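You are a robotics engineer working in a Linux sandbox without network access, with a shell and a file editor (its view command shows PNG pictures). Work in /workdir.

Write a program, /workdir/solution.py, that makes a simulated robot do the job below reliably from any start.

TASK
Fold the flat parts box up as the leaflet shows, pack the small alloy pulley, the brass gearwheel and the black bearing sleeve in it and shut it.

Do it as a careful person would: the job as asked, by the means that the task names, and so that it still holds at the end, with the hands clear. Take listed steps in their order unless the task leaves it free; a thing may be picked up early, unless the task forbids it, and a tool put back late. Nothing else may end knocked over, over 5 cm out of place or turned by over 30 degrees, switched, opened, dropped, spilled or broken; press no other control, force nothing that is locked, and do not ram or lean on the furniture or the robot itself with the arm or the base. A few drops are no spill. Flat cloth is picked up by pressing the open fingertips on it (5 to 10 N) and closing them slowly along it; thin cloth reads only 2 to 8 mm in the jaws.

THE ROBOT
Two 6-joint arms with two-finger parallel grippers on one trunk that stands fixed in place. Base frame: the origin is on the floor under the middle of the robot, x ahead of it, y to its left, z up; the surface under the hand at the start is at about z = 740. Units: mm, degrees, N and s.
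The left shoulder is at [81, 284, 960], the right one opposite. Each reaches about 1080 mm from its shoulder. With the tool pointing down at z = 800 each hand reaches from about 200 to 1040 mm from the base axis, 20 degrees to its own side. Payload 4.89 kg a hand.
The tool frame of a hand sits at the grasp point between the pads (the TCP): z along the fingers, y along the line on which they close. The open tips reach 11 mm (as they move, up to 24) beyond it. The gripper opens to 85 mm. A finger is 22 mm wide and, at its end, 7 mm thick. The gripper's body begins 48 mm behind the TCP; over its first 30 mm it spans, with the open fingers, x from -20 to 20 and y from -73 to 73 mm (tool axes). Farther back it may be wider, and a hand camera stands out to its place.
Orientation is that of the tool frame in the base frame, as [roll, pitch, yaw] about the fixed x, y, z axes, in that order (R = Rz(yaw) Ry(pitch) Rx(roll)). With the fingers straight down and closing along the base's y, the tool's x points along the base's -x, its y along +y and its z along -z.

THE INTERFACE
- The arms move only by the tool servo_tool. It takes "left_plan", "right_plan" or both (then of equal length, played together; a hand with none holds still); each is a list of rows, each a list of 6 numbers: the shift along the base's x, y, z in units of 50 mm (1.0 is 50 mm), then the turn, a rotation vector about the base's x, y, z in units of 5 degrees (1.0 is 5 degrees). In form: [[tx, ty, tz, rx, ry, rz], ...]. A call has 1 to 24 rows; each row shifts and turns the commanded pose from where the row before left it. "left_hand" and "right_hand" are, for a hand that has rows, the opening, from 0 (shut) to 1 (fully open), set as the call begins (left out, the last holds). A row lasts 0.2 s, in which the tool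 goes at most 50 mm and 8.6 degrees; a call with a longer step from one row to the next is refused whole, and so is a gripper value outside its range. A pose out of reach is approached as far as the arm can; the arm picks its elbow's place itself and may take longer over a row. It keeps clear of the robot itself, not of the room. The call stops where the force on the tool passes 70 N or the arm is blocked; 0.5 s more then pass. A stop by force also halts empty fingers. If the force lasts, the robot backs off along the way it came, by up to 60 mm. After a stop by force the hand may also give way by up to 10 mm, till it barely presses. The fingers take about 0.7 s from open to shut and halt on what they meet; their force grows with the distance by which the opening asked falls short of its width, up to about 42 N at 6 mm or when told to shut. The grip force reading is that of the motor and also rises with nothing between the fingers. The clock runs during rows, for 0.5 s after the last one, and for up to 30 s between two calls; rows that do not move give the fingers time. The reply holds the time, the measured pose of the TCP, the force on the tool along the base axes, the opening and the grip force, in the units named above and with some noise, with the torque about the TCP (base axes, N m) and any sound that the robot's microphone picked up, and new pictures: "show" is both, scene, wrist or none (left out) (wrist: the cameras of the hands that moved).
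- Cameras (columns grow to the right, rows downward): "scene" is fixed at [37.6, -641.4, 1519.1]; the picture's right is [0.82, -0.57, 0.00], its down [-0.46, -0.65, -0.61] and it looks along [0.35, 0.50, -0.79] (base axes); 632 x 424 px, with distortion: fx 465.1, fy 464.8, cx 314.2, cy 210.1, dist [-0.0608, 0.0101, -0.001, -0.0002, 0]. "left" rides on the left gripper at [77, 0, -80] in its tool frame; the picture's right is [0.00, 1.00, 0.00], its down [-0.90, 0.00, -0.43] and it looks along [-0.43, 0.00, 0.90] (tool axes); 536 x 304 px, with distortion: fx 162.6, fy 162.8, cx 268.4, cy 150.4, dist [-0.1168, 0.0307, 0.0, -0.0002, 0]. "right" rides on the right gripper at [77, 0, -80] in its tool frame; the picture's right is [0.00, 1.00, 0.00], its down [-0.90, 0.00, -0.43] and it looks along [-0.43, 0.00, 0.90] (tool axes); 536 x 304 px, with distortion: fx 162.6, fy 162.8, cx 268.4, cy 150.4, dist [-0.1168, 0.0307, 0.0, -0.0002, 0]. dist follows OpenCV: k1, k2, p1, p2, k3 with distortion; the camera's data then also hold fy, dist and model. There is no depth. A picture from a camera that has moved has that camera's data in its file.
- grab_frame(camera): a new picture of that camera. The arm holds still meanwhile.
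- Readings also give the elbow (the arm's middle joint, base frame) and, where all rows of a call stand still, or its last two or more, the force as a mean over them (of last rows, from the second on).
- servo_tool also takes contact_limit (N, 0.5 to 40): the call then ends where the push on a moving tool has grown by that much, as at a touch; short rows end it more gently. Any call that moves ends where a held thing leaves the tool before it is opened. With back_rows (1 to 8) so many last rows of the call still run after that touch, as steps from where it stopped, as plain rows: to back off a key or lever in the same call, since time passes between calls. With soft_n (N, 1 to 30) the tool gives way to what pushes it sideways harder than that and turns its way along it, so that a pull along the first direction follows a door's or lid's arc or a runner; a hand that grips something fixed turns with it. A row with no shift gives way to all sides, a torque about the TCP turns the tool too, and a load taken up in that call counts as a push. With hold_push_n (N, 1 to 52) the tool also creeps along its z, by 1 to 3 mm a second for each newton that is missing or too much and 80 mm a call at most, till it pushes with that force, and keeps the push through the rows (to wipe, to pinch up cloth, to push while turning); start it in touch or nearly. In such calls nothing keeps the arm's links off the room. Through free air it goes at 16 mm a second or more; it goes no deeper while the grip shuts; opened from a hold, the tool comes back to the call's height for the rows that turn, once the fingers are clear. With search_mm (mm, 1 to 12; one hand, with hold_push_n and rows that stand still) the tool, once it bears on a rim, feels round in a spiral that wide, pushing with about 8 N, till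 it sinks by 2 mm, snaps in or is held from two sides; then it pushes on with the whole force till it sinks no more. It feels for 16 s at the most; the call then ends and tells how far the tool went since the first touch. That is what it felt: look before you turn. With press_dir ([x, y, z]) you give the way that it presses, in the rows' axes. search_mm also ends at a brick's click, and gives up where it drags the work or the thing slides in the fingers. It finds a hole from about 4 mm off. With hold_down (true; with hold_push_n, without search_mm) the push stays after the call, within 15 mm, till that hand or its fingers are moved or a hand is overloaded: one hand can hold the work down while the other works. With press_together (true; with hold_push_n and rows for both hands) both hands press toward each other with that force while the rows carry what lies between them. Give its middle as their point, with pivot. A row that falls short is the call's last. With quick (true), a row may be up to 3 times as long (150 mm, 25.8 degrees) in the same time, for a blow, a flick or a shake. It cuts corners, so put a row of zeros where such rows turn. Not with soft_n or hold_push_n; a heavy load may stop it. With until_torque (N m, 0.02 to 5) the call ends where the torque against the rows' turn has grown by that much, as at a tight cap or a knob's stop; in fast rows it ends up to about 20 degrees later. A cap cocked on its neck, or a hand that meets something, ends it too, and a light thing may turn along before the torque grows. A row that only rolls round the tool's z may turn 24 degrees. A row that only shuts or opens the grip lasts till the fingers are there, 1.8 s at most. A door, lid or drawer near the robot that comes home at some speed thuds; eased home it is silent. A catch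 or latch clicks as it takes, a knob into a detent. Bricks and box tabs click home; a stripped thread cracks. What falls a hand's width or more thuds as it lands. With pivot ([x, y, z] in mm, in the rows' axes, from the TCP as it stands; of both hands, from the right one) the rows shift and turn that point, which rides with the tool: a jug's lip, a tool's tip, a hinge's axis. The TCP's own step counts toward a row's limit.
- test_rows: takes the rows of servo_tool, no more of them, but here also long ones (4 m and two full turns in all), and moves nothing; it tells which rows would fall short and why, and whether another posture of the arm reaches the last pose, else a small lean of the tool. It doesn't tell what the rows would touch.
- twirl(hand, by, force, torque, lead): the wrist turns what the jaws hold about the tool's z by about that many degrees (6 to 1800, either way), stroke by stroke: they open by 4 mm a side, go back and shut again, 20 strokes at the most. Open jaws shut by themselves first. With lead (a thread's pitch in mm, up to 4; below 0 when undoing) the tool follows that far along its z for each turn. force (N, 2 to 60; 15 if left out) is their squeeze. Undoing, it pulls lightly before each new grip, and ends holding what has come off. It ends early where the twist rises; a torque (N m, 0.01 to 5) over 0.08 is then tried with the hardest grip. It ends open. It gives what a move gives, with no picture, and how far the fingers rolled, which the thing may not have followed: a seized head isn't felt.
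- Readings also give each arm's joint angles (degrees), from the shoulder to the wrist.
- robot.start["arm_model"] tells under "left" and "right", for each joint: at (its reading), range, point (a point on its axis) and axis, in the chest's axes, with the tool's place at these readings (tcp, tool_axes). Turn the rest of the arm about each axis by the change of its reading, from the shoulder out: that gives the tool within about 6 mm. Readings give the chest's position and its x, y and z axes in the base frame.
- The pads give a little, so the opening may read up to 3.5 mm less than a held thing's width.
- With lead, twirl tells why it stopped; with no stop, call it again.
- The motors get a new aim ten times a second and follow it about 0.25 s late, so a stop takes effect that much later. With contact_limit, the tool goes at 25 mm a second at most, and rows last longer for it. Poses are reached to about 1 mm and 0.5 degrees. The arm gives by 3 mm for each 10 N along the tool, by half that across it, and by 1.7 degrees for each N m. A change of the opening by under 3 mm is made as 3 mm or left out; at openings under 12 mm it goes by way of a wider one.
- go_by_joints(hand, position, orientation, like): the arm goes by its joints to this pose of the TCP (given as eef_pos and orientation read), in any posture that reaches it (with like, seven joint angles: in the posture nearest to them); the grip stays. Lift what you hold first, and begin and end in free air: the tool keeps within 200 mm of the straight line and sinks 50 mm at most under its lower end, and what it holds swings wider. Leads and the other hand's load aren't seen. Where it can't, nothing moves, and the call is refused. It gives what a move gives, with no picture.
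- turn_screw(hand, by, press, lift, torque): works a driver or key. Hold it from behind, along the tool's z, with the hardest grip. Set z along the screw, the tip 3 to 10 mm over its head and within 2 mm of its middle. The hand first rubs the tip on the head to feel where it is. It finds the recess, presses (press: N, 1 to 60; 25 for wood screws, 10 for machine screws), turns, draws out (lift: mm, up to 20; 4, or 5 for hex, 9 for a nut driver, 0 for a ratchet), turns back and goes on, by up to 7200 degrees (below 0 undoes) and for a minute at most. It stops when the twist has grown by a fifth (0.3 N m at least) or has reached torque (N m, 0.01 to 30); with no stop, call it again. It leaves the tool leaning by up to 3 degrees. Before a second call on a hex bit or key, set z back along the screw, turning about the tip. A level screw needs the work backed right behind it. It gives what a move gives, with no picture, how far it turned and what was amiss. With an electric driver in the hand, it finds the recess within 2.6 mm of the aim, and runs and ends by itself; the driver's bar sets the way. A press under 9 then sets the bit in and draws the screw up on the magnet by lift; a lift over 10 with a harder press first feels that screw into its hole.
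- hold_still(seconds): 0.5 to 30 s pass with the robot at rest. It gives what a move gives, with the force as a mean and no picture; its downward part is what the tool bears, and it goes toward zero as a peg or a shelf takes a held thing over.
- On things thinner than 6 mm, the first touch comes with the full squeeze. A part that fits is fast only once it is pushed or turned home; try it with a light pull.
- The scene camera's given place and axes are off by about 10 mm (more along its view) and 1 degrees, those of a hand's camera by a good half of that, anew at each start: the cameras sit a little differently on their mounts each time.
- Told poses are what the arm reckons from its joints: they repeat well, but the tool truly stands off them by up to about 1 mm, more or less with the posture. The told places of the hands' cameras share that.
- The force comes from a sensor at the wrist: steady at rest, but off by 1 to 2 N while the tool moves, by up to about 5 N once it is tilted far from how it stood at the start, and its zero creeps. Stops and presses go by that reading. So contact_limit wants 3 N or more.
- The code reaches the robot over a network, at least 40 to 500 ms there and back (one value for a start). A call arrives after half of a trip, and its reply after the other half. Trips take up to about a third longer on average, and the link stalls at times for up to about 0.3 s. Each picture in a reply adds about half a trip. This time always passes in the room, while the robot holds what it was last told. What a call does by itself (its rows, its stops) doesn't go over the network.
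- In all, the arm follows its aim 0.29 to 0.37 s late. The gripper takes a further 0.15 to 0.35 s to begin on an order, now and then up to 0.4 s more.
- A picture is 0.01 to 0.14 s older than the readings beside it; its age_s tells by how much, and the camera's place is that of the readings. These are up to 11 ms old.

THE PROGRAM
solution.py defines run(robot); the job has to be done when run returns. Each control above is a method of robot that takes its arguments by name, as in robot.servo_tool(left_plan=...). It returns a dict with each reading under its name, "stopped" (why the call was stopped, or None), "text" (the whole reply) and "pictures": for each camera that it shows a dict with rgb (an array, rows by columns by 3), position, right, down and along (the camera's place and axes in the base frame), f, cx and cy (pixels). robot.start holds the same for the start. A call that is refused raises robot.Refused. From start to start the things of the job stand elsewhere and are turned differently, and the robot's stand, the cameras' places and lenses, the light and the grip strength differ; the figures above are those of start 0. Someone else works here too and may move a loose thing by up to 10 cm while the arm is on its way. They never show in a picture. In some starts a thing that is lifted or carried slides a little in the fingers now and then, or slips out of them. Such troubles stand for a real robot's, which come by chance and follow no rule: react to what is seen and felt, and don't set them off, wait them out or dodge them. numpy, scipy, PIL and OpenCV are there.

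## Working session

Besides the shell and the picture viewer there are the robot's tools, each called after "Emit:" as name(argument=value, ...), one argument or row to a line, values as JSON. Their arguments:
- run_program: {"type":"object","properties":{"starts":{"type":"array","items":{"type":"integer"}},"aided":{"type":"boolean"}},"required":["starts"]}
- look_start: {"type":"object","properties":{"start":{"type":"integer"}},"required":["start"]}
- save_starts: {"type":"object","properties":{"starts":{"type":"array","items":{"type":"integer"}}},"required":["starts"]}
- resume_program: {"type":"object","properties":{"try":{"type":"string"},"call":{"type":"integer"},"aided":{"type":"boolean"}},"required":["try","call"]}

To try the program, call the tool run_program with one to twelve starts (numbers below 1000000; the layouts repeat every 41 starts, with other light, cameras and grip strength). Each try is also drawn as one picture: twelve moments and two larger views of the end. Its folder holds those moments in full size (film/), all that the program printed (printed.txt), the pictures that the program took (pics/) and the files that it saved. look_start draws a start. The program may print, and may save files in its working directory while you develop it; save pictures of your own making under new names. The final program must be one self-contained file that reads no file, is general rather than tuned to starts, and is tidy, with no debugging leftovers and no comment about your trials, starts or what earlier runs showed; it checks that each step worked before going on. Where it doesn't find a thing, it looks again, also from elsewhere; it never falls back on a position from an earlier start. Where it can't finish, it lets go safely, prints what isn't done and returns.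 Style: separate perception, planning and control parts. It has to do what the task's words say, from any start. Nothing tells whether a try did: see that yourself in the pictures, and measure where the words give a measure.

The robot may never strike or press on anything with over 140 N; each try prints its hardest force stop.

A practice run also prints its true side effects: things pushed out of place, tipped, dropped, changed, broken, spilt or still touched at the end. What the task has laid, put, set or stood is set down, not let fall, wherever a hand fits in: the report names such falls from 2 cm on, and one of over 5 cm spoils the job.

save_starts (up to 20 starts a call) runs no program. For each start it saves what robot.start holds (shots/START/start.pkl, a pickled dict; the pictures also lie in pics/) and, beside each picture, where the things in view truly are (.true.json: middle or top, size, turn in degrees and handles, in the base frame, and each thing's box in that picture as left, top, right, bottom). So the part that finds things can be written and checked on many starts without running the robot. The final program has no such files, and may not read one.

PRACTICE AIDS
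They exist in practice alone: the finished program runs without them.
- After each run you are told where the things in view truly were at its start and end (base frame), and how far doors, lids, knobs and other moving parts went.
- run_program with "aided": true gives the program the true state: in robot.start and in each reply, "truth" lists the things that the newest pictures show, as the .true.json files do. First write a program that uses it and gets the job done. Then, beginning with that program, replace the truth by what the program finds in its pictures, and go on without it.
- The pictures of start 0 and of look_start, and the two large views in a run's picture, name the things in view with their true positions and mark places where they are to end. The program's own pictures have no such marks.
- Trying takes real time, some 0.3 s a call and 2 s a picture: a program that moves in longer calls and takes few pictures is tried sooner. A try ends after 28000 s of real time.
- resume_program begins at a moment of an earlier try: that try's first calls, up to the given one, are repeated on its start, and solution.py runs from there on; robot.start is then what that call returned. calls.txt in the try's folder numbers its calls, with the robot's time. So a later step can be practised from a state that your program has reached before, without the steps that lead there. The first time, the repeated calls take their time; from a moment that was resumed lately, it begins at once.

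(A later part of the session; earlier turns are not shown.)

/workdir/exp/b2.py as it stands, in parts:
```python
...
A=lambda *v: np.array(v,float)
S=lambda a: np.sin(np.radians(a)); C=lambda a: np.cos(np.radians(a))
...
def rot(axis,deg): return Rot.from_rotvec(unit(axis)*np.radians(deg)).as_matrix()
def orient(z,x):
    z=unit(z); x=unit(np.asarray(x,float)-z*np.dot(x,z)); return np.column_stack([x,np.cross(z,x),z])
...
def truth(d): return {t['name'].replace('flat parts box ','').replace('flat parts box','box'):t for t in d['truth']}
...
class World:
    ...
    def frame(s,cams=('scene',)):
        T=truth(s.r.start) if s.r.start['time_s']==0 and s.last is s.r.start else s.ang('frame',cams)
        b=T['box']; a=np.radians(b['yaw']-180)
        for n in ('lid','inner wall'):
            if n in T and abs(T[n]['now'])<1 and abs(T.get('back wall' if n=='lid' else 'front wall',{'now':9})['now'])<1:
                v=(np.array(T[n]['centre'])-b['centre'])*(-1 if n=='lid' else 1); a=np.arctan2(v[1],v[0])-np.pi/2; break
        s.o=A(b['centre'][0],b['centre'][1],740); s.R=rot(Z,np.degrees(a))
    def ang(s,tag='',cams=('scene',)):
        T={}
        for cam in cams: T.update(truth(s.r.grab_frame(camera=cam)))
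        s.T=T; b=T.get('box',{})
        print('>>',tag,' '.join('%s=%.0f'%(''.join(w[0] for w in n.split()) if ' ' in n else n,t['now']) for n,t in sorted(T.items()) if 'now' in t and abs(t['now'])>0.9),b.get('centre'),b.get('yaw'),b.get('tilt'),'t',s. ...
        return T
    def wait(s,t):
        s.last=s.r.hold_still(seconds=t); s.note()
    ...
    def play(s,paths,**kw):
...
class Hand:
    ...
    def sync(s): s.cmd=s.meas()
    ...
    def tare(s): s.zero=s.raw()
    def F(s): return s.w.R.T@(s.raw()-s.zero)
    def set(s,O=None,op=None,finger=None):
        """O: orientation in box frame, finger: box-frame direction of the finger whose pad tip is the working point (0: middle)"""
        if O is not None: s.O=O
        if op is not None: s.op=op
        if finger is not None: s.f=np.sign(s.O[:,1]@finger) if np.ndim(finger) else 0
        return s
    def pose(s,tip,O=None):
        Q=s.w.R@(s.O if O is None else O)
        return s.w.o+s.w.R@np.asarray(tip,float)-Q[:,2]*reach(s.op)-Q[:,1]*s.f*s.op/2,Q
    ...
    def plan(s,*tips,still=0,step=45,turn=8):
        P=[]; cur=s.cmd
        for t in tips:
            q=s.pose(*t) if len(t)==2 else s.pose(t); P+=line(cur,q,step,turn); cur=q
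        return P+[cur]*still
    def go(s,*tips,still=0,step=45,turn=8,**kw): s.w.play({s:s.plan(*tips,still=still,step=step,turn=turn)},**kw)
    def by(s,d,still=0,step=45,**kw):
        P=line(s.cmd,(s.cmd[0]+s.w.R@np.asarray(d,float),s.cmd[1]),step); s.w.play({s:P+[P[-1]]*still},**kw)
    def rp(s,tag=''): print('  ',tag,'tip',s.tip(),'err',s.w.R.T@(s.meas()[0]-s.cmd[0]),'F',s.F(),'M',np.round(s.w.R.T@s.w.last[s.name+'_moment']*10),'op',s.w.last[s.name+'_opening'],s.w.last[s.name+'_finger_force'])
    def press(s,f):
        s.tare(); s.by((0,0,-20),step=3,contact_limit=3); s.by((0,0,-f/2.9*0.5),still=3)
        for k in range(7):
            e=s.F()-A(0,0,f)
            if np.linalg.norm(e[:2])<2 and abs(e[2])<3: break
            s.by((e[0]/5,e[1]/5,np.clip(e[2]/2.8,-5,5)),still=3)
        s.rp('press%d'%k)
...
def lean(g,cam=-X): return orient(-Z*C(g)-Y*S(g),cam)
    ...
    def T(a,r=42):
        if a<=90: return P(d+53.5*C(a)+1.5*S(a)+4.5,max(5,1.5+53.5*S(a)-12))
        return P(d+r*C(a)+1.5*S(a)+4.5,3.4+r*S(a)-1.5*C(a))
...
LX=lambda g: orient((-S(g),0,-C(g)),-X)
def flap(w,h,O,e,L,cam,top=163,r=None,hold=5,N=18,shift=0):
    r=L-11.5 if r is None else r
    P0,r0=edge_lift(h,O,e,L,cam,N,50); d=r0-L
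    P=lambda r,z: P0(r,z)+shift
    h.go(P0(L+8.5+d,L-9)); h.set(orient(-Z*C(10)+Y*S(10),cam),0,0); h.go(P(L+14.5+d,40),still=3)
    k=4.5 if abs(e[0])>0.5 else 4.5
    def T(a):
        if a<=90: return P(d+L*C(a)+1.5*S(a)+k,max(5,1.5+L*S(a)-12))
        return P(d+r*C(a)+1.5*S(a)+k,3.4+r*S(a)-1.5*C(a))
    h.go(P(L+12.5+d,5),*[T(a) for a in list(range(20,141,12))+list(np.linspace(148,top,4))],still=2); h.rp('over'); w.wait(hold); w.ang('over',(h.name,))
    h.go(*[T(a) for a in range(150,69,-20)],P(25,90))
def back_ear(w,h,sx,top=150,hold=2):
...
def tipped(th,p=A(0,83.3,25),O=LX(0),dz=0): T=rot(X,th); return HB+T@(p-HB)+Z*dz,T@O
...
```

Emit:
resume_program(
  try="041_start1",
  call=256,
  aided=true,
)

```text
start 1: the program ran to its end; ended at 568 s after 37 calls; force stops 0; side effects: order gear was dropped, not set down; brass gearwheel was let fall 10 cm into its place; picture: runs/042_start1/film.png
truly, at the start (base frame, mm): flat parts box middle [430.0, -211.0, 741.0], turned 179.0 degrees; small alloy pulley middle [574.0, 94.0, 748.0], turned -22.0 degrees; flat parts box inside top [430.0, -212.0, 743.0], turned 179.0 degrees; brass gearwheel middle [469.0, 100.0, 748.0], turned 33.0 degrees; black bearing sleeve middle [558.0, 176.0, 748.0], turned -41.0 degrees; flat parts box left back ear middle [546.0, -326.0, 741.0], turned to 0.0 degrees (shut 90.0, open 0.0); flat parts box left side middle [549.0, -213.0, 741.0], turned to 0.0 degrees (shut 90.0, open 0.0); leaflet middle [789.0, -98.0, 873.0], turned -84.0 degrees; flat parts box left lid wing middle [533.0, -438.0, 741.0], turned to 0.0 degrees (shut 90.0, open 0.0); flat parts box back wall middle [428.0, -324.0, 741.0], turned to -0.0 degrees (shut 90.0, open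 0.0); flat parts box left front ear middle [551.0, -101.0, 741.0], turned to -0.0 degrees (shut 90.0, open 0.0); flat parts box lid middle [426.0, -432.0, 741.0], turned to 0.0 degrees (shut 90.0, open 0.0); flat parts box front wall middle [433.0, -97.0, 741.0], turned to -0.0 degrees (shut 90.0, open 0.0); flat parts box wall top middle [434.0, -67.0, 741.0], turned to -0.0 degrees (shut 90.0, open 0.0); flat parts box inner wall middle [434.0, -38.0, 741.0], turned to -0.0 degrees (shut 90.0, open 0.0); flat parts box right back ear middle [310.0, -321.0, 741.0], turned to 0.0 degrees (shut 90.0, open 0.0)
truly, at the end (base frame, mm): flat parts box middle [460.0, -275.0, 741.0], turned -165.0 degrees; small alloy pulley middle [407.0, -236.0, 751.0], turned -22.0 degrees; flat parts box inside top [460.0, -277.0, 743.0], turned -165.0 degrees; brass gearwheel middle [509.0, -206.0, 751.0], turned 23.0 degrees; black bearing sleeve middle [558.0, 176.0, 748.0], turned -41.0 degrees; flat parts box wall top middle [438.0, -195.0, 795.0], turned to 80.3 degrees (shut 90.0, open 0.0); flat parts box front wall middle [437.0, -192.0, 768.0], turned to 89.6 degrees (shut 90.0, open 0.0); flat parts box inner wall middle [439.0, -199.0, 770.0], turned to 98.9 degrees (shut 90.0, open 0.0); flat parts box right side middle [371.0, -300.0, 768.0], turned to 89.0 degrees (shut 90.0, open 0.0); flat parts box left side middle [549.0, -251.0, 768.0], turned to 89.0 degrees (shut 90.0, open 0.0); flat parts box right back ear middle [422.0, -375.0, 769.0], turned to 85.1 degrees (shut 90.0, open 0.0); flat parts box left back ear middle [543.0, -340.0, 769.0], turned to 87.5 degrees (shut 90.0, open 0.0); flat parts box back wall middle [490.0, -385.0, 743.0], turned to 3.6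 degrees (shut 90.0, open 0.0); flat parts box right lid wing middle [438.0, -513.0, 769.0], turned to 97.2 degrees (shut 90.0, open 0.0); flat parts box lid middle [518.0, -489.0, 748.0], turned to -1.2 degrees (shut 90.0, open 0.0); flat parts box left lid wing middle [601.0, -469.0, 769.0], turned to 95.4 degrees (shut 90.0, open 0.0)
truly, parts that move: flat parts box left back ear turns from 90 (shut) to 0 (open) degrees: 0 at the start, 0 to 87.7 on the way, 87.5 at the end; flat parts box left side turns from 90 (shut) to 0 (open) degrees: 0 at the start, 0 to 89 on the way, 89 at the end; flat parts box left lid wing turns from 90 (shut) to 0 (open) degrees: 0 at the start, 0 to 95.4 on the way, 95.4 at the end; flat parts box back wall turns from 90 (shut) to 0 (open) degrees: -0 at the start, -0 to 48.3 on the way, 3.6 at the end; flat parts box left front ear turns from 90 (shut) to 0 (open) degrees: -0 at the start, -0 to -0 on the way, -0 at the end; flat parts box lid turns from 90 (shut) to 0 (open) degrees: 0 at the start, -3.2 to 0.2 on the way, -1.2 at the end; flat parts box front wall turns from 90 (shut) to 0 (open) degrees: -0 at the start, -0 to 89.6 on the way, 89.6 at the end; flat parts box wall top turns from 90 (shut) to 0 (open) degrees: -0 at the start, -0 to 81.5 on the way, 80.3 at the end
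   press6 tip [-0.3 86.8 14.3] err [-0.2 -0.3 -0.1] F [0.  0.4 0.1] M [-1.  0. -0.] op 0.0 22.5
   up tip [  0.8 -91.  184.1] err [ 0.8 -0.4 -0.4] F [-0.1 -0.3  0.3] M [-0. -0. -1.] op 0.0 20.3
>> up bw=4 fw=90 iw=99 lbe=88 ls=89 lid=-1 rbe=85 rfe=90 rlw=97 rs=89 wt=80 [460.0, -275.0, 741.0] -165.0 0 t 532.8
   40 tip [ -0.2  -5.8 156.2] err [-0.1 -0.5  0.2] F [0.1 0.4 0.1] M [-0.  0.  0.] op 0.0 19.6
>>  bw=4 fw=90 iw=99 lbe=88 ls=89 lid=-1 rbe=85 rfe=90 rlw=97 rs=89 wt=80 [460.0, -275.0, 741.0] -165.0 0 t 536.2
   60 tip [  0.2  24.1 122.2] err [ 0.3 -0.4  0.2] F [-0.1  0.8 -0.1] M [ 0. -0. -0.] op 0.0 19.2
>>  bw=4 fw=90 iw=99 lbe=88 ls=89 lid=-1 rbe=85 rfe=90 rlw=97 rs=89 wt=80 [460.0, -275.0, 741.0] -165.0 0 t 538.7
   72 tip [ 0.6 35.8 97.7] err [ 0.6 -0.2  0.2] F [-0.4  0.8 -0.2] M [0. 0. 0.] op 0.0 19.6
>>  bw=4 fw=90 iw=99 lbe=88 ls=89 lid=-1 rbe=85 rfe=90 rlw=97 rs=89 wt=80 [460.0, -275.0, 741.0] -165.0 0 t 541.1
   78 tip [-0.1 39.2 83.6] err [-0.1 -0.6 -0.8] F [-0.1  0.8 -0.2] M [ 0.  0. -0.] op 0.0 19.6
>>  bw=4 fw=90 iw=99 lbe=88 ls=89 lid=-1 rbe=85 rfe=90 rlw=97 rs=89 wt=80 [460.0, -275.0, 741.0] -165.0 0 t 543.1
   84 tip [ 0.4 41.8 70.4] err [ 0.5 -0.5 -0.6] F [-0.3  1.  -0.5] M [ 0. -0. -0.] op 0.0 19.6
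>>  bw=4 fw=90 iw=99 lbe=88 ls=89 lid=-1 rbe=85 rfe=90 rlw=97 rs=89 wt=80 [460.0, -275.0, 741.0] -165.0 0 t 545.2
   88 tip [ 0.3 42.8 61.8] err [ 0.3 -0.4 -0.3] F [-0.2  1.  -0.2] M [1. 0. 0.] op 0.0 19.5
>>  bw=4 fw=90 iw=99 lbe=88 ls=89 lid=-1 rbe=85 rfe=90 rlw=97 rs=89 wt=80 [460.0, -275.0, 741.0] -165.0 0 t 547.0
   91 tip [ 0.2 42.3 54.9] err [ 0.2 -1.1 -0.3] F [-0.2  1.  -0.2] M [ 0.  0. -0.] op 0.0 20.0
>>  bw=4 fw=90 iw=99 lbe=88 ls=89 lid=-1 rbe=85 rfe=90 rlw=97 rs=89 wt=80 [460.0, -275.0, 741.0] -165.0 0 t 548.9
>> released bw=4 fw=90 iw=99 lbe=88 ls=89 lid=-1 rbe=85 rfe=90 rlw=97 rs=89 wt=80 [460.0, -275.0, 741.0] -165.0 0 t 557.5
>> end bw=4 fw=90 iw=99 lbe=88 llw=95 ls=89 lid=-1 rbe=85 rlw=97 rs=89 wt=80 [460.0, -275.0, 741.0] -165.0 0 t 566.6
```

```bash
cd /workdir
cat > exp/g6.py <<'EOF'
def packing(w,L):
    for n,d,to,cam in (('small alloy pulley',52,(-40,-28),-X),('brass gearwheel',47,(40,-28),-X),('black bearing sleeve',44,(0,30),Y)):
      for k in range(4):
        L.set(orient(-Z,cam),75,0); L.go((150,280,160),still=2); L.sync(); T=truth(w.r.grab_frame(camera='left'))
        p=w.R.T@(A(*T[n]['centre'][:2],740)-w.o); p[2]=T[n]['foot_top_z'][0]-740
        L.go(p+Z*100,p+Z*10,still=2); L.tare(); L.set(op=0); L.by((0,0,0),still=5)
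        L.op=d; t=L.plan(p+Z*66,A(*to,66),A(*to,14),step=25)+[L.pose(A(*to,6))]*3; L.op=0; w.play({L:t}); L.rp('down')
        if w.last['stopped']: L.by((0,0,80)); continue
        L.set(op=d+10); L.by((0,0,0),still=3); L.by((0,0,110)); break
def main(w,L,R):
    w.o=A(457,-271,740); w.R=rot(Z,15); packing(w,L)
    w.frame(('left','right'))
    L.set(lean(50),0,0); L.go((0,110,130),(0,86,72),still=3); L.press(15)
    R.set(lean(-75),0,0); s=130
    a1=lambda a,r=53+s,k=4: A(0,-86.6-r*C(a)-k*S(a),1.5+r*S(a)-k*C(a))
    a2=lambda l,k=3: A(0,-86.6+s*S(l)-k*C(l),54.5+s*C(l)+k*S(l))
    R.go((0,-380,200),(0,-340,90),a1(24),still=2); R.sync(); R.tare()
    R.go(*[a1(a) for a in range(30,91,6)],still=2); R.rp('up'); w.ang('up',('right',))
    for ls in ((10,20,30,40),(50,60),(66,72),(78,),(84,),(88,),(91,)):
        R.go(*[(a2(l),lean(-75+l*0.6)) for l in ls],still=2,step=12); R.rp(ls[-1]); w.ang('',('right',))
        if R.F()[2]>25: break
    w.wait(5); R.by((0,-10,40),step=5); w.ang('released',('right','left')); R.by((0,-60,100)); L.by((0,20,60)); w.wait(5); w.ang('end',('right','left','scene'))
EOF
cat exp/b2.py exp/g6.py > solution.py
```

```text
(no output)
```

Emit:
resume_program(
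  try="040_start1",
  call=217,
  aided=true,
)

```text
start 1: the program ran to its end; ended at 543 s after 63 calls; force stops 0; side effects: none; picture: runs/043_start1/film.png
truly, at the start (base frame, mm): flat parts box middle [430.0, -211.0, 741.0], turned 179.0 degrees; small alloy pulley middle [574.0, 94.0, 748.0], turned -22.0 degrees; flat parts box inside top [430.0, -212.0, 743.0], turned 179.0 degrees; brass gearwheel middle [469.0, 100.0, 748.0], turned 33.0 degrees; black bearing sleeve middle [558.0, 176.0, 748.0], turned -41.0 degrees; flat parts box left back ear middle [546.0, -326.0, 741.0], turned to 0.0 degrees (shut 90.0, open 0.0); flat parts box left side middle [549.0, -213.0, 741.0], turned to 0.0 degrees (shut 90.0, open 0.0); leaflet middle [789.0, -98.0, 873.0], turned -84.0 degrees; flat parts box left lid wing middle [533.0, -438.0, 741.0], turned to 0.0 degrees (shut 90.0, open 0.0); flat parts box back wall middle [428.0, -324.0, 741.0], turned to -0.0 degrees (shut 90.0, open 0.0); flat parts box left front ear middle [551.0, -101.0, 741.0], turned to -0.0 degrees (shut 90.0, open 0.0); flat parts box lid middle [426.0, -432.0, 741.0], turned to 0.0 degrees (shut 90.0, open 0.0); flat parts box front wall middle [433.0, -97.0, 741.0], turned to -0.0 degrees (shut 90.0, open 0.0); flat parts box wall top middle [434.0, -67.0, 741.0], turned to -0.0 degrees (shut 90.0, open 0.0); flat parts box inner wall middle [434.0, -38.0, 741.0], turned to -0.0 degrees (shut 90.0, open 0.0); flat parts box right back ear middle [310.0, -321.0, 741.0], turned to 0.0 degrees (shut 90.0, open 0.0)
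truly, at the end (base frame, mm): flat parts box middle [459.0, -276.0, 741.0], turned -165.0 degrees; small alloy pulley middle [428.0, -315.0, 751.0], turned -21.0 degrees; flat parts box inside top [459.0, -278.0, 743.0], turned -165.0 degrees; brass gearwheel middle [504.0, -293.0, 751.0], turned 33.0 degrees; black bearing sleeve middle [452.0, -247.0, 751.0], turned -40.0 degrees; flat parts box lid flap middle [473.0, -328.0, 930.0], turned to 98.0 degrees (shut 90.0, open 0.0); flat parts box wall top middle [436.0, -196.0, 795.0], turned to 79.3 degrees (shut 90.0, open 0.0); flat parts box front wall middle [436.0, -192.0, 768.0], turned to 89.6 degrees (shut 90.0, open 0.0); flat parts box inner wall middle [437.0, -199.0, 770.0], turned to 99.8 degrees (shut 90.0, open 0.0); flat parts box lid middle [484.0, -369.0, 861.0], turned to 55.0 degrees (shut 90.0, open 0.0); flat parts box right lid wing middle [397.0, -372.0, 859.0], turned to 97.2 degrees (shut 90.0, open 0.0); flat parts box left lid wing middle [561.0, -327.0, 859.0], turned to 95.4 degrees (shut 90.0, open 0.0); flat parts box left side middle [547.0, -252.0, 768.0], turned to 89.3 degrees (shut 90.0, open 0.0); flat parts box right side middle [370.0, -300.0, 768.0], turned to 89.3 degrees (shut 90.0, open 0.0); flat parts box left back ear middle [541.0, -341.0, 768.0], turned to 88.4 degrees (shut 90.0, open 0.0); flat parts box right back ear middle [421.0, -374.0, 768.0], turned to 86.7 degrees (shut 90.0, open 0.0)
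truly, parts that move: flat parts box left back ear turns from 90 (shut) to 0 (open) degrees: 0 at the start, 0 to 90 on the way, 88.4 at the end; flat parts box left side turns from 90 (shut) to 0 (open) degrees: 0 at the start, 0 to 89.3 on the way, 89.3 at the end; flat parts box left lid wing turns from 90 (shut) to 0 (open) degrees: 0 at the start, 0 to 95.4 on the way, 95.4 at the end; flat parts box back wall turns from 90 (shut) to 0 (open) degrees: -0 at the start, -0 to 90.5 on the way, 86.1 at the end; flat parts box left front ear turns from 90 (shut) to 0 (open) degrees: -0 at the start, -0 to -0 on the way, -0 at the end; flat parts box lid turns from 90 (shut) to 0 (open) degrees: 0 at the start, -1 to 90.2 on the way, 55 at the end; flat parts box front wall turns from 90 (shut) to 0 (open) degrees: -0 at the start, -0 to 89.6 on the way, 89.6 at the end; flat parts box wall top turns from 90 (shut) to 0 (open) degrees: -0 at the start, -0 to 79.8 on the way, 79.3 at the end
   down tip [-39.6 -29.2   7. ] err [ 0.3 -1.1  1.1] F [-0.6 -0.   2.1] M [0. 1. 0.] op 51.5 27.5
   down tip [ 39.7 -27.9   6.7] err [-0.2  0.   0.6] F [-0.3 -0.  -0.4] M [-0.  1.  0.] op 47.5 27.9
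   down tip [ 1.4 29.7  6. ] err [ 1.4 -0.3  0. ] F [-0.9 -0.1 -0.3] M [-1.  1.  0.] op 43.9 27.2
>> frame bw=34 fw=90 iw=99 lbe=88 llw=95 ls=89 lid=-1 lf=98 rbe=84 rs=89 wt=80 [457.0, -271.0, 741.0] -165.0 0 t 479.1
   press6 tip [-0.2 86.9 17.9] err [-0.6 -0.7 -0.4] F [-0.8  0.5  0.2] M [-2. -0.  0.] op 0.0 20.9
   up tip [ -0.1 -91.  184.7] err [-0.1 -0.4  0.3] F [-0.  -0.7  0.4] M [ 0. -0. -0.] op 0.0 19.7
>> up bw=87 fw=90 iw=100 llw=95 ls=89 lid=6 lf=98 rbe=89 rlw=97 rs=89 wt=79 [459.0, -276.0, 741.0] -165.0 0 t 507.9
   40 tip [ -0.1  -5.8 156.5] err [-0.1 -0.5  0.5] F [-0.3 -0.2  0.9] M [ 0. -0. -0.] op 0.0 19.3
>>  bw=90 fw=90 iw=100 llw=95 ls=89 lid=40 lf=98 rbe=90 rlw=97 rs=89 wt=79 [458.0, -276.0, 741.0] -165.0 0 t 511.3
   60 tip [  0.1  24.  121.6] err [ 0.2 -0.5 -0.4] F [0.3 0.3 1.1] M [ 0.  0. -0.] op 0.0 19.8
>>  bw=90 fw=90 iw=100 lbe=90 llw=95 ls=89 lid=60 lf=98 rlw=97 rs=89 wt=79 [458.0, -276.0, 741.0] -165.0 0 t 513.7
   72 tip [ 0.2 35.7 97.9] err [ 0.2 -0.4  0.4] F [-0.1  0.6  0.9] M [0. 0. 0.] op 0.0 19.9
>>  bw=90 fw=90 iw=100 lbe=90 llw=95 ls=89 lid=71 lf=98 rlw=97 rs=89 wt=79 [459.0, -276.0, 741.0] -165.0 0 t 516.1
   78 tip [ 0.2 39.6 84.7] err [ 0.2 -0.4  0.2] F [-0.4  0.7  0.8] M [ 0.  0. -0.] op 0.0 20.1
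>>  bw=90 fw=90 iw=100 lbe=90 llw=95 ls=89 lid=77 lf=98 rlw=97 rs=89 wt=79 [459.0, -276.0, 741.0] -165.0 0 t 518.2
   84 tip [-0.1 41.8 70.9] err [-0.1 -0.7 -0.2] F [-0.1  1.2  0.8] M [ 0. -0. -0.] op 0.0 19.5
>>  bw=90 fw=90 iw=100 lbe=90 llw=95 ls=89 lid=83 lf=98 rlw=97 rs=89 wt=79 [459.0, -276.0, 741.0] -165.0 0 t 520.2
   88 tip [-0.3 42.3 62.7] err [-0.3 -0.9  0.6] F [-0.5  1.2  0.9] M [0. 0. 0.] op 0.0 19.5
>>  bw=90 fw=90 iw=100 lbe=90 llw=95 ls=89 lid=87 lf=98 rlw=97 rs=89 wt=79 [459.0, -276.0, 741.0] -165.0 0 t 522.0
   91 tip [ 0.5 42.9 55.4] err [ 0.5 -0.5  0.2] F [-0.2  1.7  1. ] M [ 0. -0. -0.] op 0.0 19.9
>>  bw=90 fw=90 iw=100 lbe=90 llw=95 ls=89 lid=90 lf=98 rlw=97 rs=89 wt=79 [459.0, -276.0, 741.0] -165.0 0 t 523.8
>> released bw=86 fw=90 iw=100 lbe=89 llw=95 ls=89 lid=77 lf=98 rlw=97 rs=89 wt=79 [459.0, -276.0, 741.0] -165.0 0 t 532.5
>> end fw=90 iw=100 lbe=88 llw=95 ls=89 lid=55 lf=98 rbe=87 rlw=97 rs=89 wt=79 [459.0, -276.0, 741.0] -165.0 0 t 541.6
```

```bash
cd /workdir && tail -16 runs/043_start1/calls.txt | tr '\n' ';'; cat > exp/g7.py <<'EOF'
def main(w,L,R):
    w.frame(('right','left')); R.set(op=0); R.tare(); R.rp()
    for k in range(9):
        R.by((0,0,-2.5),still=2); R.rp(k); w.ang('',('right',))
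        if R.F()[2]>25: break
    w.wait(3); R.by((0,-10,50),step=5); w.ang('released',('right','left')); R.by((0,-60,100)); w.wait(2); w.ang('end',('right','left','scene'))
EOF
cat exp/b2.py exp/g7.py > solution.py
```

```text
265 520.2 s servo_tool;266 520.4 s grab_frame;267 522.0 s servo_tool;268 522.2 s grab_frame;269 523.8 s servo_tool;270 524.0 s grab_frame;271 529.8 s hold_still;272 532.5 s servo_tool;273 532.7 s grab_frame;274 533.1 s grab_frame;275 534.7 s servo_tool;276 535.9 s servo_tool;277 541.6 s hold_still;278 541.9 s grab_frame;279 542.2 s grab_frame;280 542.6 s grab_frame;
```

Emit:
resume_program(
  try="043_start1",
  call=270,
  aided=true,
)

```text
start 1: the program ran to its end; ended at 550 s after 25 calls; force stops 0; side effects: parts box lid is still touched; picture: runs/044_start1/film.png
truly, at the start (base frame, mm): flat parts box middle [430.0, -211.0, 741.0], turned 179.0 degrees; small alloy pulley middle [574.0, 94.0, 748.0], turned -22.0 degrees; flat parts box inside top [430.0, -212.0, 743.0], turned 179.0 degrees; brass gearwheel middle [469.0, 100.0, 748.0], turned 33.0 degrees; black bearing sleeve middle [558.0, 176.0, 748.0], turned -41.0 degrees; flat parts box left back ear middle [546.0, -326.0, 741.0], turned to 0.0 degrees (shut 90.0, open 0.0); flat parts box left side middle [549.0, -213.0, 741.0], turned to 0.0 degrees (shut 90.0, open 0.0); leaflet middle [789.0, -98.0, 873.0], turned -84.0 degrees; flat parts box left lid wing middle [533.0, -438.0, 741.0], turned to 0.0 degrees (shut 90.0, open 0.0); flat parts box back wall middle [428.0, -324.0, 741.0], turned to -0.0 degrees (shut 90.0, open 0.0); flat parts box left front ear middle [551.0, -101.0, 741.0], turned to -0.0 degrees (shut 90.0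, open 0.0); flat parts box lid middle [426.0, -432.0, 741.0], turned to 0.0 degrees (shut 90.0, open 0.0); flat parts box front wall middle [433.0, -97.0, 741.0], turned to -0.0 degrees (shut 90.0, open 0.0); flat parts box wall top middle [434.0, -67.0, 741.0], turned to -0.0 degrees (shut 90.0, open 0.0); flat parts box inner wall middle [434.0, -38.0, 741.0], turned to -0.0 degrees (shut 90.0, open 0.0); flat parts box right back ear middle [310.0, -321.0, 741.0], turned to 0.0 degrees (shut 90.0, open 0.0)
truly, at the end (base frame, mm): flat parts box middle [459.0, -276.0, 741.0], turned -165.0 degrees; small alloy pulley middle [428.0, -315.0, 751.0], turned -21.0 degrees; flat parts box front wall middle [436.0, -192.0, 768.0], turned to 89.6 degrees (shut 90.0, open 0.0); flat parts box inner wall middle [438.0, -199.0, 770.0], turned to 99.7 degrees (shut 90.0, open 0.0); flat parts box wall top middle [437.0, -195.0, 795.0], turned to 79.4 degrees (shut 90.0, open 0.0); flat parts box lid flap middle [460.0, -279.0, 913.0], turned to 98.2 degrees (shut 90.0, open 0.0); flat parts box lid middle [476.0, -337.0, 859.0], turned to 56.6 degrees (shut 90.0, open 0.0); flat parts box right lid wing middle [389.0, -341.0, 850.0], turned to 97.2 degrees (shut 90.0, open 0.0); flat parts box left lid wing middle [553.0, -297.0, 850.0], turned to 95.4 degrees (shut 90.0, open 0.0); flat parts box left side middle [547.0, -252.0, 768.0], turned to 89.5 degrees (shut 90.0, open 0.0); flat parts box right side middle [371.0, -300.0, 768.0], turned to 89.5 degrees (shut 90.0, open 0.0); flat parts box back wall middle [485.0, -370.0, 766.0], turned to 66.1 degrees (shut 90.0, open 0.0); flat parts box right back ear middle [421.0, -374.0, 768.0], turned to 88.1 degrees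 (shut 90.0, open 0.0); flat parts box left back ear middle [541.0, -341.0, 768.0], turned to 88.1 degrees (shut 90.0, open 0.0); leaflet middle [789.0, -98.0, 873.0], turned -84.0 degrees
truly, parts that move: flat parts box left back ear turns from 90 (shut) to 0 (open) degrees: 0 at the start, 0 to 90 on the way, 88.1 at the end; flat parts box left side turns from 90 (shut) to 0 (open) degrees: 0 at the start, 0 to 89.5 on the way, 89.5 at the end; flat parts box left lid wing turns from 90 (shut) to 0 (open) degrees: 0 at the start, 0 to 95.4 on the way, 95.4 at the end; flat parts box back wall turns from 90 (shut) to 0 (open) degrees: -0 at the start, -0 to 90.5 on the way, 66.1 at the end; flat parts box left front ear turns from 90 (shut) to 0 (open) degrees: -0 at the start, -0 to -0 on the way, -0 at the end; flat parts box lid turns from 90 (shut) to 0 (open) degrees: 0 at the start, -1 to 92.2 on the way, 56.6 at the end; flat parts box front wall turns from 90 (shut) to 0 (open) degrees: -0 at the start, -0 to 89.7 on the way, 89.6 at the end; flat parts box wall top turns from 90 (shut) to 0 (open) degrees: -0 at the start, -0 to 79.8 on the way, 79.4 at the end
>> frame bw=90 fw=90 iw=100 lbe=90 llw=95 ls=89 lid=90 lf=98 rlw=97 rs=89 wt=79 [459.0, -276.0, 741.0] -165.0 0 t 524.0
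    tip [-0.2 48.6 55.6] err [0. 0. 0.] F [0. 0. 0.] M [-0. -0. -0.] op 0.0 19.8
   0 tip [-0.3 48.3 52.7] err [-0.1 -0.3 -0.4] F [ 0.1 -0.   0.4] M [-0.  0. -0.] op 0.0 20.4
>>  bw=90 fw=90 iw=100 lbe=90 llw=95 ls=89 lid=91 lf=98 rlw=97 rs=89 wt=79 [459.0, -276.0, 741.0] -165.0 0 t 526.3
   1 tip [-0.1 48.2 50.9] err [ 0.1 -0.3  0.3] F [-0.5  0.   1.6] M [0. 1. 0.] op 0.0 19.8
>>  bw=90 fw=90 iw=100 lbe=90 llw=95 ls=90 lid=92 lf=98 rlw=97 rs=90 wt=79 [459.0, -276.0, 741.0] -165.0 0 t 528.0
   2 tip [-0.3 48.2 50.2] err [-0.1 -0.4  2.1] F [-1.7  0.4  6.6] M [1. 1. 0.] op 0.0 20.3
>>  bw=90 fw=90 iw=100 lbe=90 llw=95 ls=90 lid=92 lf=98 rlw=97 rs=90 wt=79 [459.0, -276.0, 741.0] -165.0 0 t 529.8
   3 tip [-0.2 48.2 49.8] err [-0.1 -0.4  4.2] F [-1.4 -0.4 12.3] M [1. 1. 0.] op 0.0 20.3
>>  bw=90 fw=90 iw=100 llw=95 ls=90 lid=92 lf=98 rfe=90 rlw=97 rs=90 wt=79 [459.0, -276.0, 741.0] -165.0 0 t 531.6
   4 tip [-0.1 48.3 49.6] err [ 0.  -0.3  6.5] F [-2.6  0.  18.6] M [ 1.  1. -0.] op 0.0 19.6
>>  bw=90 fw=90 iw=100 llw=95 ls=90 lid=92 lf=99 rfe=90 rlw=97 rs=90 wt=79 [459.0, -276.0, 741.0] -165.0 0 t 533.3
   5 tip [ 0.  48.3 49.4] err [ 0.1 -0.3  8.8] F [-3.9  0.3 24.7] M [2. 2. 0.] op 0.0 20.7
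>>  bw=90 fw=90 iw=100 llw=95 ls=90 lid=92 lf=99 rfe=90 rlw=97 rs=90 wt=79 [459.0, -276.0, 741.0] -165.0 0 t 535.1
   6 tip [-0.  48.3 49.2] err [ 0.1 -0.4 11. ] F [-5.7  0.7 33.4] M [2. 2. 0.] op 0.0 19.7
>>  bw=90 fw=90 iw=100 llw=95 ls=90 lid=92 lf=100 rfe=90 rlw=97 rs=90 wt=79 [459.0, -276.0, 741.0] -165.0 0 t 536.9
>> released bw=86 fw=90 iw=100 llw=95 ls=90 lid=80 lf=98 rbe=89 rlw=97 rs=90 wt=79 [459.0, -276.0, 741.0] -165.0 0 t 544.0
>> end bw=66 fw=90 iw=100 lbe=88 llw=95 ls=90 lid=57 lf=98 rbe=88 rlw=97 rs=90 wt=79 [459.0, -276.0, 741.0] -165.0 0 t 548.9
```

```bash
cd /workdir
python3 - <<'EOF'
s=open('/workdir/exp/b2.py').read()
s=s.replace("for a in list(range(20,141,12))+list(np.linspace(148,top,4))],still=2); h.rp('over'); w.wait(hold); w.ang('over',(h.name,))\n    h.go(*[T(a) for a in range(150,69,-20)],P(25,90))",
"for a in np.linspace(20,top,15)],still=2); h.rp('over'); w.wait(hold); w.ang('over',(h.name,))\n    h.go(*[T(a) for a in np.linspace(top,55,6)[1:]],P(L-10,90))")
open('/workdir/exp/b2.py','w').write(s)
EOF
sed -n '/^def packing/,/break$/p' exp/g6.py >> exp/b2.py
cat > exp/g8.py <<'EOF'
def main(w,L,R):
    w.o=A(459,-270,740); w.R=rot(Z,15); R.sync()
    flap(w,R,A(0,-302.8,0),-Y,44,-X,120,shift=0); w.ang('tuck',('right',)); 
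    R.go((0,-380,130))
    L.set(orient((0,-S(28),-C(28)),Y),0,0); L.by((0,0,32)); L.by((0,0,100),still=2); L.sync(); L.set(LX(0),40); L.go((0,330,200))
    R.set(LX(0),40,0); R.go((0,-330,130),(0,83.3,130),(0,83.3,25),still=2); R.tare(); R.set(op=0); R.go((0,83.3,25),still=4)
    R.go(*[tipped(t,dz=-2) for t in range(0,91,5)],still=2); w.wait(4)
    R.go(*[tipped(t) for t in range(85,-1,-5)],still=2)
    R.set(op=40); R.by((0,0,0),still=3); R.by((0,0,200)); R.go((0,-300,330)); 
    L.set(LX(0),85,0); L.go((0,100,200)); w.frame(('left','right')); packing(w,L); w.frame(('left','right'))
    R.set(lean(-75),0,0); s=120
    a1=lambda a,r=53+s,k=4: A(0,-86.6-r*C(a)-k*S(a),1.5+r*S(a)-k*C(a))
    a2=lambda l,k=3: (A(0,-86.6+s*S(l)-k*C(l),54.5+s*C(l)+k*S(l)),lean(-75+l*0.4))
    L.set(lean(65),0,0); L.go((0,200,200),(0,140,140),still=2); L.sync(); L.tare()
    R.go((0,-380,200),(0,-340,90),a1(24),still=2); R.sync(); R.tare()
    R.go(*[a1(a) for a in range(30,91,6)],*[a2(l) for l in range(10,56,5)],still=2); R.rp('55'); w.ang('55',('right','left')); w.wait(0.5)
EOF
cat exp/b2.py exp/g8.py > solution.py
```

```text
(no output)
```

Emit:
resume_program(
  try="037_start1",
  call=171,
  aided=true,
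)

```text
start 1: the program ran to its end; ended at 476 s after 59 calls; force stops 0; side effects: parts box lid is still touched; picture: runs/045_start1/film.png
truly, at the start (base frame, mm): flat parts box middle [430.0, -211.0, 741.0], turned 179.0 degrees; small alloy pulley middle [574.0, 94.0, 748.0], turned -22.0 degrees; flat parts box inside top [430.0, -212.0, 743.0], turned 179.0 degrees; brass gearwheel middle [469.0, 100.0, 748.0], turned 33.0 degrees; black bearing sleeve middle [558.0, 176.0, 748.0], turned -41.0 degrees; flat parts box left back ear middle [546.0, -326.0, 741.0], turned to 0.0 degrees (shut 90.0, open 0.0); flat parts box left side middle [549.0, -213.0, 741.0], turned to 0.0 degrees (shut 90.0, open 0.0); leaflet middle [789.0, -98.0, 873.0], turned -84.0 degrees; flat parts box left lid wing middle [533.0, -438.0, 741.0], turned to 0.0 degrees (shut 90.0, open 0.0); flat parts box back wall middle [428.0, -324.0, 741.0], turned to -0.0 degrees (shut 90.0, open 0.0); flat parts box left front ear middle [551.0, -101.0, 741.0], turned to -0.0 degrees (shut 90.0, open 0.0); flat parts box lid middle [426.0, -432.0, 741.0], turned to 0.0 degrees (shut 90.0, open 0.0); flat parts box front wall middle [433.0, -97.0, 741.0], turned to -0.0 degrees (shut 90.0, open 0.0); flat parts box wall top middle [434.0, -67.0, 741.0], turned to -0.0 degrees (shut 90.0, open 0.0); flat parts box inner wall middle [434.0, -38.0, 741.0], turned to -0.0 degrees (shut 90.0, open 0.0); flat parts box right back ear middle [310.0, -321.0, 741.0], turned to 0.0 degrees (shut 90.0, open 0.0)
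truly, at the end (base frame, mm): flat parts box middle [457.0, -269.0, 741.0], turned -165.0 degrees; small alloy pulley middle [426.0, -308.0, 751.0], turned -22.0 degrees; flat parts box inside top [457.0, -271.0, 743.0], turned -165.0 degrees; brass gearwheel middle [503.0, -287.0, 751.0], turned 33.0 degrees; black bearing sleeve middle [450.0, -243.0, 751.0], turned -41.0 degrees; flat parts box lid middle [462.0, -289.0, 843.0], turned to 53.4 degrees (shut 90.0, open 0.0); flat parts box lid flap middle [440.0, -207.0, 879.0], turned to 68.2 degrees (shut 90.0, open 0.0); flat parts box right lid wing middle [377.0, -296.0, 828.0], turned to 97.3 degrees (shut 90.0, open 0.0); flat parts box left lid wing middle [540.0, -253.0, 828.0], turned to 95.4 degrees (shut 90.0, open 0.0); flat parts box wall top middle [435.0, -189.0, 795.0], turned to 81.3 degrees (shut 90.0, open 0.0); flat parts box back wall middle [479.0, -353.0, 768.0], turned to 90.5 degrees (shut 90.0, open 0.0); flat parts box front wall middle [434.0, -186.0, 768.0], turned to 89.5 degrees (shut 90.0, open 0.0); flat parts box inner wall middle [436.0, -192.0, 769.0], turned to 97.8 degrees (shut 90.0, open 0.0); flat parts box right side middle [368.0, -293.0, 768.0], turned to 89.0 degrees (shut 90.0, open 0.0); flat parts box left side middle [546.0, -246.0, 768.0], turned to 89.0 degrees (shut 90.0, open 0.0); flat parts box right back ear middle [418.0, -366.0, 768.0], turned to 90.0 degrees (shut 90.0, open 0.0)
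truly, parts that move: flat parts box left back ear turns from 90 (shut) to 0 (open) degrees: 0 at the start, 0 to 87.7 on the way, 86.6 at the end; flat parts box left side turns from 90 (shut) to 0 (open) degrees: 0 at the start, 0 to 89 on the way, 89 at the end; flat parts box left lid wing turns from 90 (shut) to 0 (open) degrees: 0 at the start, 0 to 95.6 on the way, 95.4 at the end; flat parts box back wall turns from 90 (shut) to 0 (open) degrees: -0 at the start, -0.1 to 90.5 on the way, 90.5 at the end; flat parts box left front ear turns from 90 (shut) to 0 (open) degrees: -0 at the start, -0 to -0 on the way, -0 at the end; flat parts box lid turns from 90 (shut) to 0 (open) degrees: 0 at the start, -1.1 to 53.4 on the way, 53.4 at the end; flat parts box front wall turns from 90 (shut) to 0 (open) degrees: -0 at the start, -0 to 89.5 on the way, 89.5 at the end; flat parts box wall top turns from 90 (shut) to 0 (open) degrees: -0 at the start, -0 to 83.9 on the way, 81.3 at the end
   table tip [   0.2 -354.8   -0.7] err [0.3 0.1 1.2] F [-1.   0.6  2.9] M [-1.  0. -0.] op 85.1 0.7
   edge tip [  -0.2 -346.2    0. ] err [-0.  -3.2  1.3] F [-1.8 -9.4  0.2] M [ 0.  0. -0.] op 85.1 1.3
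   load tip [  -0.2 -346.3    0.1] err [ 0.  -5.8  1.1] F [ -3.  -15.9   0.5] M [-0.  0. -1.] op 85.5 1.4
   top tip [  -0.1 -330.8   32.5] err [ 0.1 -3.6  3.2] F [ -2.2 -10.    6.4] M [-3.  0. -1.] op 85.5 1.0
   over tip [   0.5 -291.7   32.4] err [0.5 0.2 0.2] F [ 0.4 -2.7  0.7] M [1. 0. 0.] op 0.0 22.4
>> over iw=95 llw=96 ls=89 lf=118 rbe=85 rfe=90 rlw=97 rs=89 wt=84 [458.0, -269.0, 742.0] -165.0 0 t 360.5
>> tuck iw=95 llw=96 ls=89 lf=69 rbe=85 rfe=90 rlw=97 rs=89 wt=84 [458.0, -269.0, 742.0] -165.0 0 t 363.1
>> frame bw=34 fw=90 iw=98 lbe=88 llw=95 ls=89 lf=68 rbe=84 rfe=90 rlw=97 rs=89 wt=81 [457.0, -270.0, 741.0] -165.0 0 t 401.6
   down tip [-38.6 -28.3   6.8] err [ 1.3 -0.4  0.9] F [-0.8  0.7  2.4] M [-0.  1.  0.] op 51.5 28.2
   down tip [ 39.8 -28.5   6.4] err [-0.2 -0.6  0.3] F [-0.5  0.2 -0.2] M [-0.  1.  0.] op 47.5 27.4
   down tip [ 0.  29.7  6.2] err [ 0.1 -0.3  0.2] F [-0.6  0.2 -0.5] M [0. 0. 0.] op 43.9 27.8
>> frame bw=34 fw=90 iw=98 lbe=87 ls=89 lid=-1 lf=68 rbe=84 rlw=97 rs=89 wt=81 [457.0, -270.0, 741.0] -165.0 0 t 459.0
   55 tip [ -0.4   9.3 126.2] err [-0.4 -0.7  0.3] F [ 0.3 -0.2  0.8] M [0. 0. 0.] op 0.0 19.0
>> 55 bw=90 fw=90 iw=98 llw=95 ls=89 lid=53 lf=68 rbe=90 rlw=97 rs=89 wt=81 [457.0, -269.0, 741.0] -165.0 0 t 474.2
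```

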